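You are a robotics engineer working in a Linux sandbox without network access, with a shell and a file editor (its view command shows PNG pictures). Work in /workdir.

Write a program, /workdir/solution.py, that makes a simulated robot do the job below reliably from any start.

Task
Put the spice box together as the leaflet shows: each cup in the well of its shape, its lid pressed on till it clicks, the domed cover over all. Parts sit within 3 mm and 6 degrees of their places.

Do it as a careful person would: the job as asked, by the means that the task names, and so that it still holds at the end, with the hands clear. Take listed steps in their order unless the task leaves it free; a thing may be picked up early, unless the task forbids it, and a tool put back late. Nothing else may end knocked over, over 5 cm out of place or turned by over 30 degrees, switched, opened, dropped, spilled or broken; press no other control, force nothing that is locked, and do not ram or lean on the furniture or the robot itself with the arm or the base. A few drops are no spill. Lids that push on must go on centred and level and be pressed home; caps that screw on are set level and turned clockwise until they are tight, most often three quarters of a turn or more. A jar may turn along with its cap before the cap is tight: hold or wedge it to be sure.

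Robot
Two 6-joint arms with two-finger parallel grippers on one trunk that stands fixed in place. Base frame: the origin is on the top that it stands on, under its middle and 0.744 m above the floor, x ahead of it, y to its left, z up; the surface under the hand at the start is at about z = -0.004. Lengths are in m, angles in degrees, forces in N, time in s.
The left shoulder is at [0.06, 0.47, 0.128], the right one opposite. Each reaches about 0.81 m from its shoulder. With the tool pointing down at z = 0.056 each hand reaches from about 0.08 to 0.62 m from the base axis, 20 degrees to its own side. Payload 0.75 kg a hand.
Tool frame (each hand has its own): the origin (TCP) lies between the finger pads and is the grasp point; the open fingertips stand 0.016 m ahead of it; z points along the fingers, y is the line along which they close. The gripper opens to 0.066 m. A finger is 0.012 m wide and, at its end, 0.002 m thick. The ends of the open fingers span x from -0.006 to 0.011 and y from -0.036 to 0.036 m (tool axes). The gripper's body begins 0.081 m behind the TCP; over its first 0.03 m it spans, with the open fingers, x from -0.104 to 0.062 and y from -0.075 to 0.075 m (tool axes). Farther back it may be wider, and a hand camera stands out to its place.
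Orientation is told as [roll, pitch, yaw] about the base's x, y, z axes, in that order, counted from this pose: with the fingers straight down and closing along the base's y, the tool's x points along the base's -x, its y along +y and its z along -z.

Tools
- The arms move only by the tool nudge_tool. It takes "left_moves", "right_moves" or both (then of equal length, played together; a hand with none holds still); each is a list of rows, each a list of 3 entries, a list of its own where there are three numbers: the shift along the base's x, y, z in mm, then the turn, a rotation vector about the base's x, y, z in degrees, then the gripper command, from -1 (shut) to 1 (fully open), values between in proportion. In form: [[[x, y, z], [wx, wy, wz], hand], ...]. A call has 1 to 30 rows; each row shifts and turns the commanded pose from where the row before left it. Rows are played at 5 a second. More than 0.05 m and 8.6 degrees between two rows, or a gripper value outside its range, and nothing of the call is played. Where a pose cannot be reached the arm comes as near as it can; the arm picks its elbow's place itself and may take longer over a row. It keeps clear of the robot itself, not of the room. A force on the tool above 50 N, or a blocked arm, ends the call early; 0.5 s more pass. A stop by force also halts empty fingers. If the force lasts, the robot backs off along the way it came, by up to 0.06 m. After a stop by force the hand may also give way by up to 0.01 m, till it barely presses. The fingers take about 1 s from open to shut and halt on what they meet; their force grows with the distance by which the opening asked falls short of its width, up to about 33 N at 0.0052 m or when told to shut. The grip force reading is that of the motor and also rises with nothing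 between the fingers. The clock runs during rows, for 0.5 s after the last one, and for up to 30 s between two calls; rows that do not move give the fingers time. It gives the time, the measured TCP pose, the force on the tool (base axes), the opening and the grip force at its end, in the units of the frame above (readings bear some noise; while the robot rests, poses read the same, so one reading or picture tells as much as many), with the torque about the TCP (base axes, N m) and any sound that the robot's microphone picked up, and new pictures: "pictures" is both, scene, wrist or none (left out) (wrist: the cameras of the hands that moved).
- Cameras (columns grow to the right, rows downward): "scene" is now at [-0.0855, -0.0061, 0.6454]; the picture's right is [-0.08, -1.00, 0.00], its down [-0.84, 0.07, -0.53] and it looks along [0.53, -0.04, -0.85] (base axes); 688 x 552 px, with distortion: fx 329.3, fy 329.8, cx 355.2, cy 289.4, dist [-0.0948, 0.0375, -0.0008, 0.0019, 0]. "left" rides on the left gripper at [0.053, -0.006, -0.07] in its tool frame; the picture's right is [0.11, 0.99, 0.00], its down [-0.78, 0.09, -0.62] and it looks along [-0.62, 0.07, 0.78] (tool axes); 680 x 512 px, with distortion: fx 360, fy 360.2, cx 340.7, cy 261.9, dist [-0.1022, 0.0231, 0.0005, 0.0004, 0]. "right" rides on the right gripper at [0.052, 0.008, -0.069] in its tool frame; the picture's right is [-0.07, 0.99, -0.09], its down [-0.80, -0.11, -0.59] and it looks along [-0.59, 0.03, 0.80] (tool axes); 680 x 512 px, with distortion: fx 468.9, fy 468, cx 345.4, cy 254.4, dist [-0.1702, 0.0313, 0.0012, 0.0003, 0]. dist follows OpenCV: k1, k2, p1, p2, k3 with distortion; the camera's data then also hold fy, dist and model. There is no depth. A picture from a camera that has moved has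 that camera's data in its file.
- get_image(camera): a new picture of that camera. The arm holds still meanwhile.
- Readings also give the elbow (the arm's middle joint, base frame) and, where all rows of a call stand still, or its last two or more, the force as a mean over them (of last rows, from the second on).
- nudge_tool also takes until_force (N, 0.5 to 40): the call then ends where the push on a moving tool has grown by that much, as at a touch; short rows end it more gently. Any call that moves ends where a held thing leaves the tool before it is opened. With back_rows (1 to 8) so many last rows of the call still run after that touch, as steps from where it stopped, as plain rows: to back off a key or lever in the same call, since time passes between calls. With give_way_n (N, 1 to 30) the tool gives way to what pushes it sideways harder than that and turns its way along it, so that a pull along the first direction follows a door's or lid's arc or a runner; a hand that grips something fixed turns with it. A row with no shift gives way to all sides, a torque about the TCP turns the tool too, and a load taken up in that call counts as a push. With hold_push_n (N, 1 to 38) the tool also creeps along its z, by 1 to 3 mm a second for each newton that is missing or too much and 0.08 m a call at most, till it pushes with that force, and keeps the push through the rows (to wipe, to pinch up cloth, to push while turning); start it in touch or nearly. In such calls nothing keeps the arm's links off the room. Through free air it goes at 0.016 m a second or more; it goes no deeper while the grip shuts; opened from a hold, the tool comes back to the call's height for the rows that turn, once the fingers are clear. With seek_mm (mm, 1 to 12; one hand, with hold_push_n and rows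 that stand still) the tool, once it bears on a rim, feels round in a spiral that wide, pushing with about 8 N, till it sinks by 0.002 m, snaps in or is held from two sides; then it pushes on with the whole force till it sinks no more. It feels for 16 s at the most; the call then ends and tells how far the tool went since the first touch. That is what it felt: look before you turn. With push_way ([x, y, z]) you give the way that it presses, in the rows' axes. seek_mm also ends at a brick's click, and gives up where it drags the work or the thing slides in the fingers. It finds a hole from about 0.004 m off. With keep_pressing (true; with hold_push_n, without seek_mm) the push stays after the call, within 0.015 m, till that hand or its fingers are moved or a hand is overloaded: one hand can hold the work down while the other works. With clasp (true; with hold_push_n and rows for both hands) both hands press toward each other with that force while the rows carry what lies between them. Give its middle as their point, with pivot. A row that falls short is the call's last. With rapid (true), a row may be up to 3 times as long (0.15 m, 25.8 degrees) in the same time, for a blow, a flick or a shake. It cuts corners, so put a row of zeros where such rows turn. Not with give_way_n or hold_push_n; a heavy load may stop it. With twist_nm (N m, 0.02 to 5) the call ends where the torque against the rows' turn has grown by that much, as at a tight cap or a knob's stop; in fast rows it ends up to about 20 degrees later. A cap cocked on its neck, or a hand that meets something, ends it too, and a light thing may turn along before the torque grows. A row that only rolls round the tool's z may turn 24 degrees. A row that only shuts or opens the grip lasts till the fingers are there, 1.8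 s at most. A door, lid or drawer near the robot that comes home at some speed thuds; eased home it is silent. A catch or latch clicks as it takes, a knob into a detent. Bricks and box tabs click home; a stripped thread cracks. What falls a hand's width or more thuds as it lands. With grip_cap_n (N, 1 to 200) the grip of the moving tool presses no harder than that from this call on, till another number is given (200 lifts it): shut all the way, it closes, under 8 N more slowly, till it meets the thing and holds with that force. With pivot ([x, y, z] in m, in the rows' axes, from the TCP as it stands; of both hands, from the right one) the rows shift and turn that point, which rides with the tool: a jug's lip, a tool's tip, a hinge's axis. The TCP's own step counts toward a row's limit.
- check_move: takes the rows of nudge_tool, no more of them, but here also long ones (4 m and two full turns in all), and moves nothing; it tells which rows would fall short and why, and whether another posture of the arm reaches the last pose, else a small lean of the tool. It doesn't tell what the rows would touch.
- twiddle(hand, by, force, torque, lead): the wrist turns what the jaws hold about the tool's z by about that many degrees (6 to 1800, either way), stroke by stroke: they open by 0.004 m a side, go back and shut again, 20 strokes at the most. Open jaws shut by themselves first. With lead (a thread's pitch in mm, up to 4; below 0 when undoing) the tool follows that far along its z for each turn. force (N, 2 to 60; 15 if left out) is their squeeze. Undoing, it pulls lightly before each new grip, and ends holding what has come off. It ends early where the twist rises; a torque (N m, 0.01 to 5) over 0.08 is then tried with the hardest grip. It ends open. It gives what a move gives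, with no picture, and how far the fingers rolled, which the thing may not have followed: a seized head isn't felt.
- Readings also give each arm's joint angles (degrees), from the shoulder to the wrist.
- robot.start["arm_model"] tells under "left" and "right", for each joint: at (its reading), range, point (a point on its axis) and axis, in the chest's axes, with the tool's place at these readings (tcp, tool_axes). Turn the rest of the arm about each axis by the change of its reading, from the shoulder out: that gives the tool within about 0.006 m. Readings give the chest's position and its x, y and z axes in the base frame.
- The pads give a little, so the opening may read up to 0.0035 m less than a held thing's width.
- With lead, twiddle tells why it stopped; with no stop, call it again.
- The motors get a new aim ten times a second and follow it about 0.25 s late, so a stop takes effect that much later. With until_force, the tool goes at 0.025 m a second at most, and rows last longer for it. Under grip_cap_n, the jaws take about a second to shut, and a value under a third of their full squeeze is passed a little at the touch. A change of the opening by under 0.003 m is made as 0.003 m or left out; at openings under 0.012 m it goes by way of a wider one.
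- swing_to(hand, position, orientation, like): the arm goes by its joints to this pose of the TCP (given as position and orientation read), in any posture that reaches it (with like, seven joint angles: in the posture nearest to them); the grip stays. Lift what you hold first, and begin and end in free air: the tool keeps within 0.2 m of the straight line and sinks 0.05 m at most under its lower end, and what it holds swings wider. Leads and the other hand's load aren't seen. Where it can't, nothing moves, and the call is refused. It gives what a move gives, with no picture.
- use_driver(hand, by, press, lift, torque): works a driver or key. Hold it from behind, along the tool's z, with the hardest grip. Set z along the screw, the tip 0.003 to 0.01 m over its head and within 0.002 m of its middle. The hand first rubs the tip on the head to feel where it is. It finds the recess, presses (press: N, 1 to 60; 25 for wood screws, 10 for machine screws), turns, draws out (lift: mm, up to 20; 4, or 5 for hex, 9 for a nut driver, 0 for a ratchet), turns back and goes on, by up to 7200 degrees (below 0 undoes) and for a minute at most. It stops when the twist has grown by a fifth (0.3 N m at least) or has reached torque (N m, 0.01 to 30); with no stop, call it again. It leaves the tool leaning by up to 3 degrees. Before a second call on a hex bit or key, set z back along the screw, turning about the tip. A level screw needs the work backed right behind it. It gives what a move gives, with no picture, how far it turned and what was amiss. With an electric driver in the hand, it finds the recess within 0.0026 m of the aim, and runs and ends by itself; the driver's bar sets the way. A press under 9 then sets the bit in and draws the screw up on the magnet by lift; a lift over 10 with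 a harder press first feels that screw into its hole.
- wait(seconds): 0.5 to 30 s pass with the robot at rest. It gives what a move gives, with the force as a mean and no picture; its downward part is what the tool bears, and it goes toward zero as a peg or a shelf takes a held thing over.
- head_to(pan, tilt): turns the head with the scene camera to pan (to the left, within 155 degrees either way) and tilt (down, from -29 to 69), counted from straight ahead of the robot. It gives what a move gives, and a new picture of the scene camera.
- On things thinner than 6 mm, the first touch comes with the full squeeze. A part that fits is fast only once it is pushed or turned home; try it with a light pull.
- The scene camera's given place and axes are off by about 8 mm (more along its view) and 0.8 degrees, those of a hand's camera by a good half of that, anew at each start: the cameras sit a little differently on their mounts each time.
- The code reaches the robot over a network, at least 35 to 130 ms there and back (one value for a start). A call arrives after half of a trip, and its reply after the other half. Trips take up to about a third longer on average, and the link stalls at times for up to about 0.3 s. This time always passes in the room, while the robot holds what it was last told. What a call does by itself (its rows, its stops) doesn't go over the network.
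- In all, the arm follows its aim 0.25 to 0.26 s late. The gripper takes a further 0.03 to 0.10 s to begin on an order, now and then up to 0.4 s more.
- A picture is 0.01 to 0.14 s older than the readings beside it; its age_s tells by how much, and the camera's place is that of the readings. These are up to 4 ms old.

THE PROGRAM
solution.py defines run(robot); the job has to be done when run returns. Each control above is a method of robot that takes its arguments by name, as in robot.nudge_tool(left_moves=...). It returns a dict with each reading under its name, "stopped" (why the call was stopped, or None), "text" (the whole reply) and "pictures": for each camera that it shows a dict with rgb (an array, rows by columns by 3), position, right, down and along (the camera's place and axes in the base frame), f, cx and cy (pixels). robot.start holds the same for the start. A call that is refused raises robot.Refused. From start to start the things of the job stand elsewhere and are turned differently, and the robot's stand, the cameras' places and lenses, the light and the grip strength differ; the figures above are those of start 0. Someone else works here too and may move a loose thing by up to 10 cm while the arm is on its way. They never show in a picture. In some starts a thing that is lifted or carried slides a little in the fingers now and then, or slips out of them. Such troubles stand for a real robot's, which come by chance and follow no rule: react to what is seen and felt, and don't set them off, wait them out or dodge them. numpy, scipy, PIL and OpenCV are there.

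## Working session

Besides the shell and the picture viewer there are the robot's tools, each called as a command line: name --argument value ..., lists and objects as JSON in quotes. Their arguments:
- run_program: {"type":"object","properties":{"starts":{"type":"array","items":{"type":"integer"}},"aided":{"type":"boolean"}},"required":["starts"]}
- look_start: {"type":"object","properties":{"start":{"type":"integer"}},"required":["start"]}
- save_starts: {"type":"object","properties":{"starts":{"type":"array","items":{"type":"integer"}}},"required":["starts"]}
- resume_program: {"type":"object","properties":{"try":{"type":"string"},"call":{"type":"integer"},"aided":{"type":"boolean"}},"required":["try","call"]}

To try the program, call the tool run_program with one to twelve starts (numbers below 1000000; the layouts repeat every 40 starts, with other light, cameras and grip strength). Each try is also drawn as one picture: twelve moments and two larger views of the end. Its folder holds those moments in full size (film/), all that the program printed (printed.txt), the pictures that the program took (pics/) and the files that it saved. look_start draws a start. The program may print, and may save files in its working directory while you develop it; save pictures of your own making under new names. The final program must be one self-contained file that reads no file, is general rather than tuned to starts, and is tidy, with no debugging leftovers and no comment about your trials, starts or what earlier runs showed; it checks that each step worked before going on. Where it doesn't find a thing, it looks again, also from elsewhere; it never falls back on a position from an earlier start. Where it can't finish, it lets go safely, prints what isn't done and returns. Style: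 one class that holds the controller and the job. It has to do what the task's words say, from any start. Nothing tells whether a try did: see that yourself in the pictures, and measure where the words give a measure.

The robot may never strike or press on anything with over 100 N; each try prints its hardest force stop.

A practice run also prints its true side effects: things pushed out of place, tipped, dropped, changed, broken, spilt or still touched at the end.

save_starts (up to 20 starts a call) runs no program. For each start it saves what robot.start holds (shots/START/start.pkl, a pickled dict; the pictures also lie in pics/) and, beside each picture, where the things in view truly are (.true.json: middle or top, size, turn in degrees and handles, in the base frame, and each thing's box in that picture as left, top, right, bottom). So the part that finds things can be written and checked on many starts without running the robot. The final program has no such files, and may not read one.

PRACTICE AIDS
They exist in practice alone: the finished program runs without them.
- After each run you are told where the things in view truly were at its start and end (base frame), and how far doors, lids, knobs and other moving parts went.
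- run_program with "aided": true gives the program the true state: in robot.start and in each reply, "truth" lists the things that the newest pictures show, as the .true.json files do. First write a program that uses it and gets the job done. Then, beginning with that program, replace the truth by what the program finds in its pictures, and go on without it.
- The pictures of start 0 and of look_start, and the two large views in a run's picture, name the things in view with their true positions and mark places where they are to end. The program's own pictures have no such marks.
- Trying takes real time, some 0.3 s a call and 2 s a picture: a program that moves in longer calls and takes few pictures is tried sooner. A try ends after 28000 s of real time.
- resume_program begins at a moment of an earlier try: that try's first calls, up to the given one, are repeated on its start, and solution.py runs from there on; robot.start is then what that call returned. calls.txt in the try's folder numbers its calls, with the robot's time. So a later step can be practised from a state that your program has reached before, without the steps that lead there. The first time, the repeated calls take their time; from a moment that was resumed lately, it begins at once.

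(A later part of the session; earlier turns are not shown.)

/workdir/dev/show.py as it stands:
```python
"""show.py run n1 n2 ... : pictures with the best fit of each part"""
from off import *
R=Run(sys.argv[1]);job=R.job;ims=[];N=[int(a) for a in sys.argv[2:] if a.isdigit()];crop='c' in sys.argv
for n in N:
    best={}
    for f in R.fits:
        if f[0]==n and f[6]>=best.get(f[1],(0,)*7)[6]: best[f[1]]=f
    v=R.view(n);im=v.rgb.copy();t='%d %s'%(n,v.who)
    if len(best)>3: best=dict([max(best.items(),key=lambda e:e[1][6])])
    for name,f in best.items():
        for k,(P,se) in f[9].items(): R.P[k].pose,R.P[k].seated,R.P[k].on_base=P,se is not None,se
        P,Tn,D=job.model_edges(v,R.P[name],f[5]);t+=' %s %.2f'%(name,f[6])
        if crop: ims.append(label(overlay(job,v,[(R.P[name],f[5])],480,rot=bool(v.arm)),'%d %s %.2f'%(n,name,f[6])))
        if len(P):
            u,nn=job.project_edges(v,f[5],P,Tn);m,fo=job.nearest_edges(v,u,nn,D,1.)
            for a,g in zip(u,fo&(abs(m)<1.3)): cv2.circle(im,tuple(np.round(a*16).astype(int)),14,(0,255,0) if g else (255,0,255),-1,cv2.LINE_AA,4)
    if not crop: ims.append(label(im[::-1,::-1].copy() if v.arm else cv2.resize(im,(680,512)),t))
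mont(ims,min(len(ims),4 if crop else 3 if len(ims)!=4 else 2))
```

```bash
cd /workdir && for s in 1 6 9; do echo == $s; grep -v -E "settle|let_go|take |put_in [lr]|recover|adjust" runs/012_start$s/notes.txt | sed -E 's/ +/ /g; s/\[ /[/g; s/ \]/]/g; s/ [0-9]+s / /' | grep -v -E "track (sq|ro|ov|he)" | cut -c1-130 | head -75; done
```

```text
== 1
114 PLAN square cup right e0.1 lean-0 final [194.4 69.2] [309. -88.] 0.2s
124 held 1 q0.77/115 [0.3 0.2 -0.1] [0.5 0.3 0.4] pinch [2.4 -0.2 6.4] w33.5
127 held 1 q0.81/125 [-0. -0.3 0.7] [-0.3 -0.4 -0.4] pinch [2.6 0.1 5.8] w33.5
127 track base q0.98/111 [0.4 -0.3 0.3] [-0.1 0.2 0.2] z0.3
129 held 1 q0.78/117 [0.1 -0.1 -0.1] [0.1 0.4 0.8] pinch [2.8 -0.2 5.9] w33.5
129 track base q0.96/122 [0.3 -0. 0.] [-0.2 0.2 0.] z0.3
133 press 5.0 0 [0.3 -0.2 9.2] [0.1 0. -0.2] F [0. -1.1 8.4]
134 press 10 [0. -0.2 5.1] [-0.1 -0. -0.1] F [-0.9 -4. 10.]
135 press 15 [-0.1 -0. 2.4] [-0.1 -0. -0.1] F [-0.1 -1.9 17.3]
136 press 20 [-0.3 0.3 -0.2] [0.2 -0.2 0.] F [0.6 0.5 20.9]
137 press 25 [-0.4 0.4 -0.4] [0.2 0.3 0.] F [-3.9 -5.4 22.5]
143 track base q0.96/188 [-0.1 -0.2 -0.] [-0. 0.2 -0.1] z0.3
143 seated square cup 0.8070175438596491 [-0.1 0.1 -2.1] [-1.3 -0.3 -0.3]
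144 PLAN round cup right e1.1 lean12 final [442.2 -30.3] [298.7 -25.] 0.2s
152 held 1 q0.82/131 [-0.1 0.6 0.2] [0.4 0.3 -0.] pinch [3.5 -0.2 8.2] w39.3
155 held 1 q0.94/153 [-0.3 -0.4 -0.] [-0.5 -0.1 -0.] pinch [3.9 -0.1 8.1] w39.3
155 track base q1.00/51 [0.4 0.7 -0.9] [-0.1 0.1 0.1] z-0.6
157 held 1 q0.92/156 [0.2 -0.2 -0.] [0. -0. -0.] pinch [3.9 -0.4 8.1] w39.3
157 track base q1.00/48 [-0.1 -0.1 0.1] [0. -0. -0.3] z-0.5
163 press 5.0 0 [-0.1 0.5 9.9] [0.1 -0.1 0.1] F [0.6 1.7 6.7]
164 press 5.0 1.2 [-0.3 0.1 8.7] [0.1 -0. -0.] F [-3.7 -8.3 1.6]
165 press 10 [-0.4 -0.2 7.6] [0.1 -0.1 -0.] F [2. 3.3 12.1]
166 press 15 [-0.4 -0.2 7.6] [0.1 -0.1 -0.] F [2.3 3.8 17.4]
167 press 20 [-0.4 -0.2 7.6] [0.1 -0.1 -0.] F [1.6 1.2 19.7]
168 press 25 [-0.2 -0.4 1.6] [-0.2 0.1 -0.] F [3.7 6.2 17.4]
169 press 30 [0. -0.5 0.] [-0.1 0.1 -0.] F [6.7 9.4 27.7]
170 press 35 [0. -0.5 0.] [-0.1 0.1 -0.] F [4.9 6.1 29.2]
176 track base q0.92/59 [-0.3 -0.3 0.1] [-0.1 -0.1 -0.2] z-0.4
176 seated round cup 0.8726114649681529 [-0.2 -0.3 0.1] [-0.2 -0.2 0.]
177 PLAN oval cup left e1.5 lean-12 final [384.2 146.3] [245.9 -99.] 0.2s
190 held 28 q0.81/129 [-0.8 0.1 0.6] [-1.8 1.4 0.3] pinch [5.3 0.3 7.7] w30.7
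191 TEXT ['stopped in row 5 (left hand): the held thing left the tool; the commanded pose is now the measured one']
201 PLAN oval cup left e1.5 lean-12 final [383.1 148.4] [245.9 -99.] 0.2s
210 held 1 q0.79/125 [-0.2 -0.2 0.4] [-1.4 0.8 2.] pinch [4.3 0.2 8.4] w30.7
214 held 1 q0.74/96 [-0.4 0.2 0.5] [0.4 -0.3 -0.5] pinch [4.1 0.5 7.9] w30.7
214 track base q0.91/42 [-1.3 0.1 -0.9] [0.1 0. 0.4] z-1.3
219 held 1 q0.72/91 [0.6 -0.3 0.6] [-0.9 -1.1 -0.] pinch [4.2 0.4 7.3] w30.7
219 track base q0.91/43 [0.1 0.1 0.3] [0. -0.1 -0.2] z-0.9
226 press 5.0 0 [0.6 -0.3 9.] [-0.1 0. 0.] F [-0.3 3.3 5.8]
227 press 10 [0.4 -0.3 7.4] [-0.2 -0.2 -0.] F [2.1 -6.1 10.3]
228 press 15 [0.8 -0.1 5.] [0. -0.1 -0.1] F [2.9 -7.7 13.6]
229 press 20 [0.7 -0.2 4.6] [-0.1 -0. -0.1] F [2.2 -6. 17.3]
230 press 25 [0.6 0.2 1.9] [0.1 -0. -0.1] F [-2.7 10.9 17.4]
231 press 30 [0.6 0.1 1.6] [0.1 -0. -0.] F [4.3 -11.2 27.6]
237 track base q0.90/114 [0.5 -0.7 0.4] [0. -0. -0.2] z-0.5
237 seated oval cup 0.8198757763975155 [2.8 1. -1.5] [3.3 -3.6 -1.8]
237 !! put_in the oval cup does not sit in its place
241 PLAN oval cup right e0.3 lean-0 final [244.8 -98.8] [245.2 -99.4] 0.2s
259 real 316
== 6
71 PLAN square cup left e0.1 lean-0 final [312.1 231.4] [278.8 14.1] 0.2s
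80 held 28 q0.75/112 [0.4 0.6 0.9] [0.1 -0.1 -0.6] pinch [3.4 0.5 8.4] w32.9
83 held 1 q0.89/134 [-0.1 0.2 -2.9] [0.2 -0.4 0.1] pinch [3.7 0.4 11.3] w32.9
83 track base q0.98/80 [-0.1 0.3 0.3] [-0. -0.1 -0.1] z0.3
87 held 1 q0.82/124 [0.1 0. 0.3] [0. -0.1 0.] pinch [3.6 0.4 11.] w32.9
87 track base q0.99/70 [-0.2 0. 0.6] [-0.1 -0.1 0.1] z0.8
91 press 5.0 0 [0.7 -0.6 8.9] [-0.1 0. 0.] F [1.1 -2. 6.8]
92 press 10 [0.5 -0.4 5.2] [-0.1 -0.2 -0.1] F [-2.3 6.3 9.1]
93 press 15 [0.3 -0.3 4.4] [-0.1 -0.1 -0.1] F [-0.4 0.4 16.5]
94 press 20 [0.2 -0.1 1.] [0.1 -0.1 0.3] F [3.6 -7.9 20.7]
95 press 25 [0.3 -0.1 -0.6] [0.1 -0.1 0.2] F [-3.6 8.9 22.1]
96 press 30 [0.3 -0.3 -0.6] [-0.2 -0.2 0.1] F [5.4 -11.8 19.6]
102 track base q0.98/94 [0. 0.3 -0.4] [0.1 -0.1 0.1] z0.4
102 seated square cup 0.815028901734104 [0.1 1.1 0.3] [2.7 -0.6 -0.7]
103 PLAN round cup left e0.1 lean-0 final [239.3 283.7] [225.5 50.7] 0.2s
114 held 28 q0.85/140 [0.1 0.2 0.9] [0.1 0. -0.] pinch [5. 0.5 10.3] w38.4
117 held 1 q0.92/152 [-0.3 0.1 0.2] [-0.1 -0.1 -0.] pinch [5.3 0.2 10.1] w38.4
117 track base q0.99/120 [-0. -0.4 -0.1] [-0.1 -0.1 -0.] z0.3
119 held 1 q0.87/145 [0.2 0.1 0.1] [-0.1 0.3 -0.] pinch [5.3 0.6 10.] w38.4
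119 track base q0.94/117 [0.1 0.1 -0.1] [-0.2 -0.1 0.] z0.2
122 press 5.0 0 [0.3 -0.1 9.4] [-0.1 -0.1 -0.1] F [0.3 -2.5 11.1]
123 press 10 [-0. -0.1 7.3] [-0.1 -0.1 -0.2] F [0.4 2.7 12.5]
124 press 15 [0. -0.1 5.9] [-0. -0.1 0.2] F [2.5 -3.3 18.6]
125 press 20 [0.1 -0.3 4.6] [-0.1 -0.1 -0.] F [1.4 -3.6 22.8]
126 press 25 [-0. 0.2 -0.4] [0.1 -0.1 -0.1] F [0.5 2. 20.7]
127 press 30 [-0.6 1. -6.2] [0.6 0.2 -0.1] F [2.6 -4.9 22.2]
128 press 35 [-0.5 0.9 -6.3] [0. 0. -0.1] F [6. -15. 16.5]
134 track base q0.96/155 [-0. -0.3 -0.4] [-0.3 -0.1 0.] z-0.2
134 seated round cup 0.7 [0.9 -0.2 2.5] [1.4 -1.2 0.]
135 PLAN oval cup right e2.4 lean-12 final [417.7 -24.6] [242.6 -38.8] 0.2s
149 held 1 q0.83/133 [-0.7 0.5 -0.2] [1.9 1.7 0.8] pinch [5.5 -0.1 6.9] w30.1
153 held 28 q0.80/126 [1.2 -1.4 -0.4] [-2. -0. 2.9] pinch [4.4 -0.8 7.] w30.1
153 track base q0.94/64 [0.5 0.5 0.] [0. 0.1 0.3] z-0.2
155 held 1 q0.75/119 [-0.8 -1.3 -0.1] [-3.3 0.5 -0.5] pinch [4.9 -0.7 7.3] w30.1
155 track base q0.97/57 [-0.1 0.2 -0.1] [0.1 0.3 0.1] z-0.3
158 press 5.0 0 [0.1 0.2 9.7] [0.1 0.2 0.1] F [3.8 4.8 10.4]
159 press 5.0 1.2 [0.7 -4.1 6.5] [-0.8 -0. -0.1] F [-4.7 -12. 3.7]
160 press 10 [1.3 -3.3 4.5] [-0.7 -0.1 0.1] F [-5.8 -13.2 12.5]
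161 press 15 [1.2 -3.3 1.8] [-0.6 -0.2 0.2] F [3. 1.6 18.5]
162 press 20 [1.4 -2.9 0.2] [-0.2 -0.3 0.1] F [0.4 -1.7 22.8]
163 press 25 [1.2 -2.9 -1.5] [-0.6 -0.1 0.2] F [-0.6 -4.1 24.6]
164 press 30 [1.4 -2.9 -1.7] [-0.4 -0.5 0.2] F [-2.2 -3.4 16.2]
170 track base q0.89/119 [-0.2 -0.4 0.1] [0. 0.2 -0.6] z-0.3
170 seated oval cup 0.5963855421686747 [0.2 -0.6 4.3] [-5. 1.4 -11.4]
170 !! put_in the oval cup does not sit in its place
174 PLAN oval cup right e0.2 lean-0 final [243.2 -38.1] [242.5 -38.5] 0.2s
182 held 28 q0.83/115 [4.8 -2.5 -1.] [-6. -7. 9.1] pinch [3.7 -2.2 9.3] w31.0
185 held 28 q0.84/128 [-4.9 4.9 2.7] [5.9 5.9 -9.7] pinch [6.4 0.3 7.4] w30.1
185 track base q0.38/24 [-2.3 -2.5 -0.2] [-0. 0. -0.3] z-0.5
185 !! put_in the base is not where it was
194 track base q0.98/178 [-1.3 0.3 0.2] [-0.1 -0. -0.2] z0.2
194 PLAN oval cup right e0.4 lean-1 final [223.3 -470.1] [235.4 -44.3] 0.0s
198 held 1 q0.88/135 [0.1 0.1 -0.] [0.6 0.6 1.] pinch [6.1 0.1 7.4] w30.1
198 track base q0.97/62 [-0.1 0.1 -0.4] [0. 0. -0.1] z-0.2
200 held 1 q0.87/132 [0.2 -0.3 0.1] [-0.3 0.1 -0.1] pinch [5.9 -0.1 7.4] w30.1
200 track base q0.87/48 [0.3 -0. -0.] [-0. 0.1 -0.1] z-0.2
203 press 5.0 0 [0.3 0.3 9.5] [0. -0.1 0.2] F [1.2 1.9 9.7]
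204 press 5.0 1.2 [0.2 -0.1 8.2] [-0.2 -0. -0.3] F [-2.8 -9.9 3.3]
205 press 10 [-0. 0.5 6.5] [-0.1 -0. 0.1] F [0.2 -0.9 15.6]
206 press 15 [-0. 0.2 5.1] [-0.1 -0. 0.1] F [2.5 5.2 18.9]
207 press 20 [0.4 0.5 3.7] [0. -0.1 0.2] F [1.7 2.2 22.1]
208 press 25 [-0.1 0.3 -0.2] [-0.1 -0.1 -0.3] F [1.4 2. 22.3]
209 press 30 [-0.8 -0.1 -4.7] [-0.2 0.1 0.1] F [1.8 6.2 22.8]
210 press 35 [-0.8 -0.1 -4.9] [-0.1 0.1 0.1] F [1. 6.1 14.5]
216 track base q0.85/89 [-0.2 0. -0.1] [0.1 0.2 -0.1] z-0.3
216 seated oval cup 0.673202614379085 [-4.7 -1.2 -3.4] [-2.5 7.4 -0.]
216 !! put_in the oval cup does not sit in its place
220 PLAN oval cup right e0.2 lean-0 final [235.4 -44.2] [235.1 -44.2] 0.2s
228 held 1 q0.73/94 [2.5 -1.6 1.1] [-2.8 -5.6 -1.5] pinch [4.4 -0.9 6.8] w30.1
231 held 28 q0.81/125 [-2.1 2.2 2.] [3.1 2.9 0.] pinch [5.3 0.2 5.1] w30.1
231 track base q0.56/37 [-1.4 -4.1 -1.4] [0. -0.1 1.3] z-1.7
231 !! put_in the base is not where it was
236 real 305
== 9
71 PLAN square cup left e0.1 lean-0 final [239.2 284.] [257.2 60.8] 0.2s
80 held 1 q0.88/132 [0.2 -0.4 0.1] [-0.1 0. -0.6] pinch [4.4 0.3 9.5] w32.9
83 held 1 q0.87/131 [0.1 0.2 0.1] [-0.1 0. 0.1] pinch [4.5 0.5 9.4] w32.9
83 track base q0.98/93 [0.6 -0.3 0.3] [0.1 -0.2 -0.2] z0.3
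87 held 1 q0.91/137 [-0.1 -0.3 -0.2] [-0.2 0. -0.2] pinch [4.4 0.3 9.5] w32.9
87 track base q0.96/82 [-0.1 -0.1 0.] [0.1 -0.2 0.1] z0.3
90 press 5.0 0 [-0.5 0.5 7.4] [0.1 0. 0.1] F [1.3 -2.6 6.2]
91 press 10 [-0.7 0.3 2.3] [0. -0.1 -0.1] F [2. -3.9 10.7]
92 press 15 [-0.7 0.4 0.2] [-0. 0.2 -0.2] F [-3.8 5.3 16.3]
93 press 20 [-0.8 0.4 0.2] [0. 0.1 -0.1] F [-1. 2.2 19.5]
99 track base q1.00/125 [-0.3 -0.1 -0.1] [0.1 -0.3 0.3] z0.2
99 seated square cup 0.7678571428571429 [0.4 -2.6 -2.4] [-2.6 0. -0.4]
99 !! put_in the square cup does not sit in its place
103 PLAN square cup left e0.1 lean-0 final [257.6 60.3] [257.3 60.4] 0.3s
113 held 1 q0.87/103 [0.2 -0.5 -0.1] [-0.2 -0.4 0.] pinch [3.9 0.3 9.4] w32.9
116 held 1 q0.89/134 [-0.2 0.6 0.1] [0.4 0.5 0.2] pinch [4.3 0.5 9.3] w32.9
116 track base q0.99/98 [-1.3 3.2 0.] [0.1 -0.2 0.5] z0.2
118 held 1 q0.90/136 [-0.2 -0.5 -0.2] [-0.2 0.3 -0.4] pinch [4. 0.2 9.5] w32.9
118 track base q0.95/84 [-0. 0. 0.2] [0.1 -0.2 0.2] z0.4
123 press 5.0 0 [-0.6 0.2 7.5] [0.1 -0. -0.3] F [1.7 -1.4 6.2]
124 press 10 [-0.6 0.1 4.2] [-0.1 -0.1 -0.1] F [0.5 -3.7 9.1]
125 press 15 [-0.3 -0.2 -0.2] [0.1 0.2 -0.] F [-3.4 6.2 12.1]
126 press 20 [-0.3 -0.2 -0.2] [-0.4 -0.1 0.1] F [4.3 -10.5 9.2]
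132 track base q0.98/123 [-0.5 0.6 -0.5] [0.2 -0.2 0.3] z-0.1
132 seated square cup 0.627906976744186 [2.1 -0. -0.3] [-0.2 -4.6 2.1]
133 PLAN round cup left e0.1 lean-0 final [187.5 209.1] [227.6 121.9] 0.2s
142 held 1 q0.91/143 [0.2 -0.4 -0.2] [0.2 -0.6 -0.] pinch [4. 0.6 10.2] w38.0
145 held 1 q0.92/141 [-0.6 -0. -0.6] [-0. 0.3 -0.] pinch [4.3 0.2 10.8] w38.0
145 track base q0.95/109 [-0.7 0.2 -0.8] [0.1 -0.1 -0.1] z-0.8
147 held 1 q0.76/119 [0.3 -0.2 -0.8] [0.1 0.4 -0.] pinch [3.8 0.5 11.6] w38.0
147 track base q0.85/100 [0.6 -0.3 0.7] [0. -0.1 0.1] z-0.2
151 press 5.0 0 [-0.2 0. 7.9] [-0.1 0.1 0.2] F [0.6 -1.7 8.1]
152 press 10 [0.1 0.1 3.8] [-0.1 -0. 0.] F [-1. 1.5 10.2]
153 press 15 [-0.3 0. -0.] [-0.1 -0.1 0.2] F [-0.1 1.7 14.7]
154 press 20 [-0.2 -0.1 -1.3] [0.1 0. 0.1] F [-1.2 3.5 17.5]
155 press 25 [-0.4 -0. -1.4] [-0.2 -0.1 -0.] F [5. -10.2 12.3]
161 track base q0.85/151 [-0.2 0.3 0.] [-0. -0.2 0.] z-0.2
161 seated round cup 0.5974025974025974 [0.8 -0.2 -2.7] [1.5 -1. 0.]
161 !! put_in the round cup does not sit in its place
165 PLAN round cup left e0.1 lean-0 final [227.7 121.8] [227.4 122.1] 0.2s
187 real 212
```

```bash
cd /workdir/dev && python3 show.py 012_start6 155 170 216 c && cp /tmp/m.png /tmp/a.png && python3 show.py 012_start9 99 161 c && cp /tmp/m.png /tmp/b.png && python3 -c "
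import cv2,numpy as np
a,b=cv2.imread('/tmp/a.png'),cv2.imread('/tmp/b.png');cv2.imwrite('/tmp/m.png',np.vstack([a,b]))"
```

```text
(no output)
```

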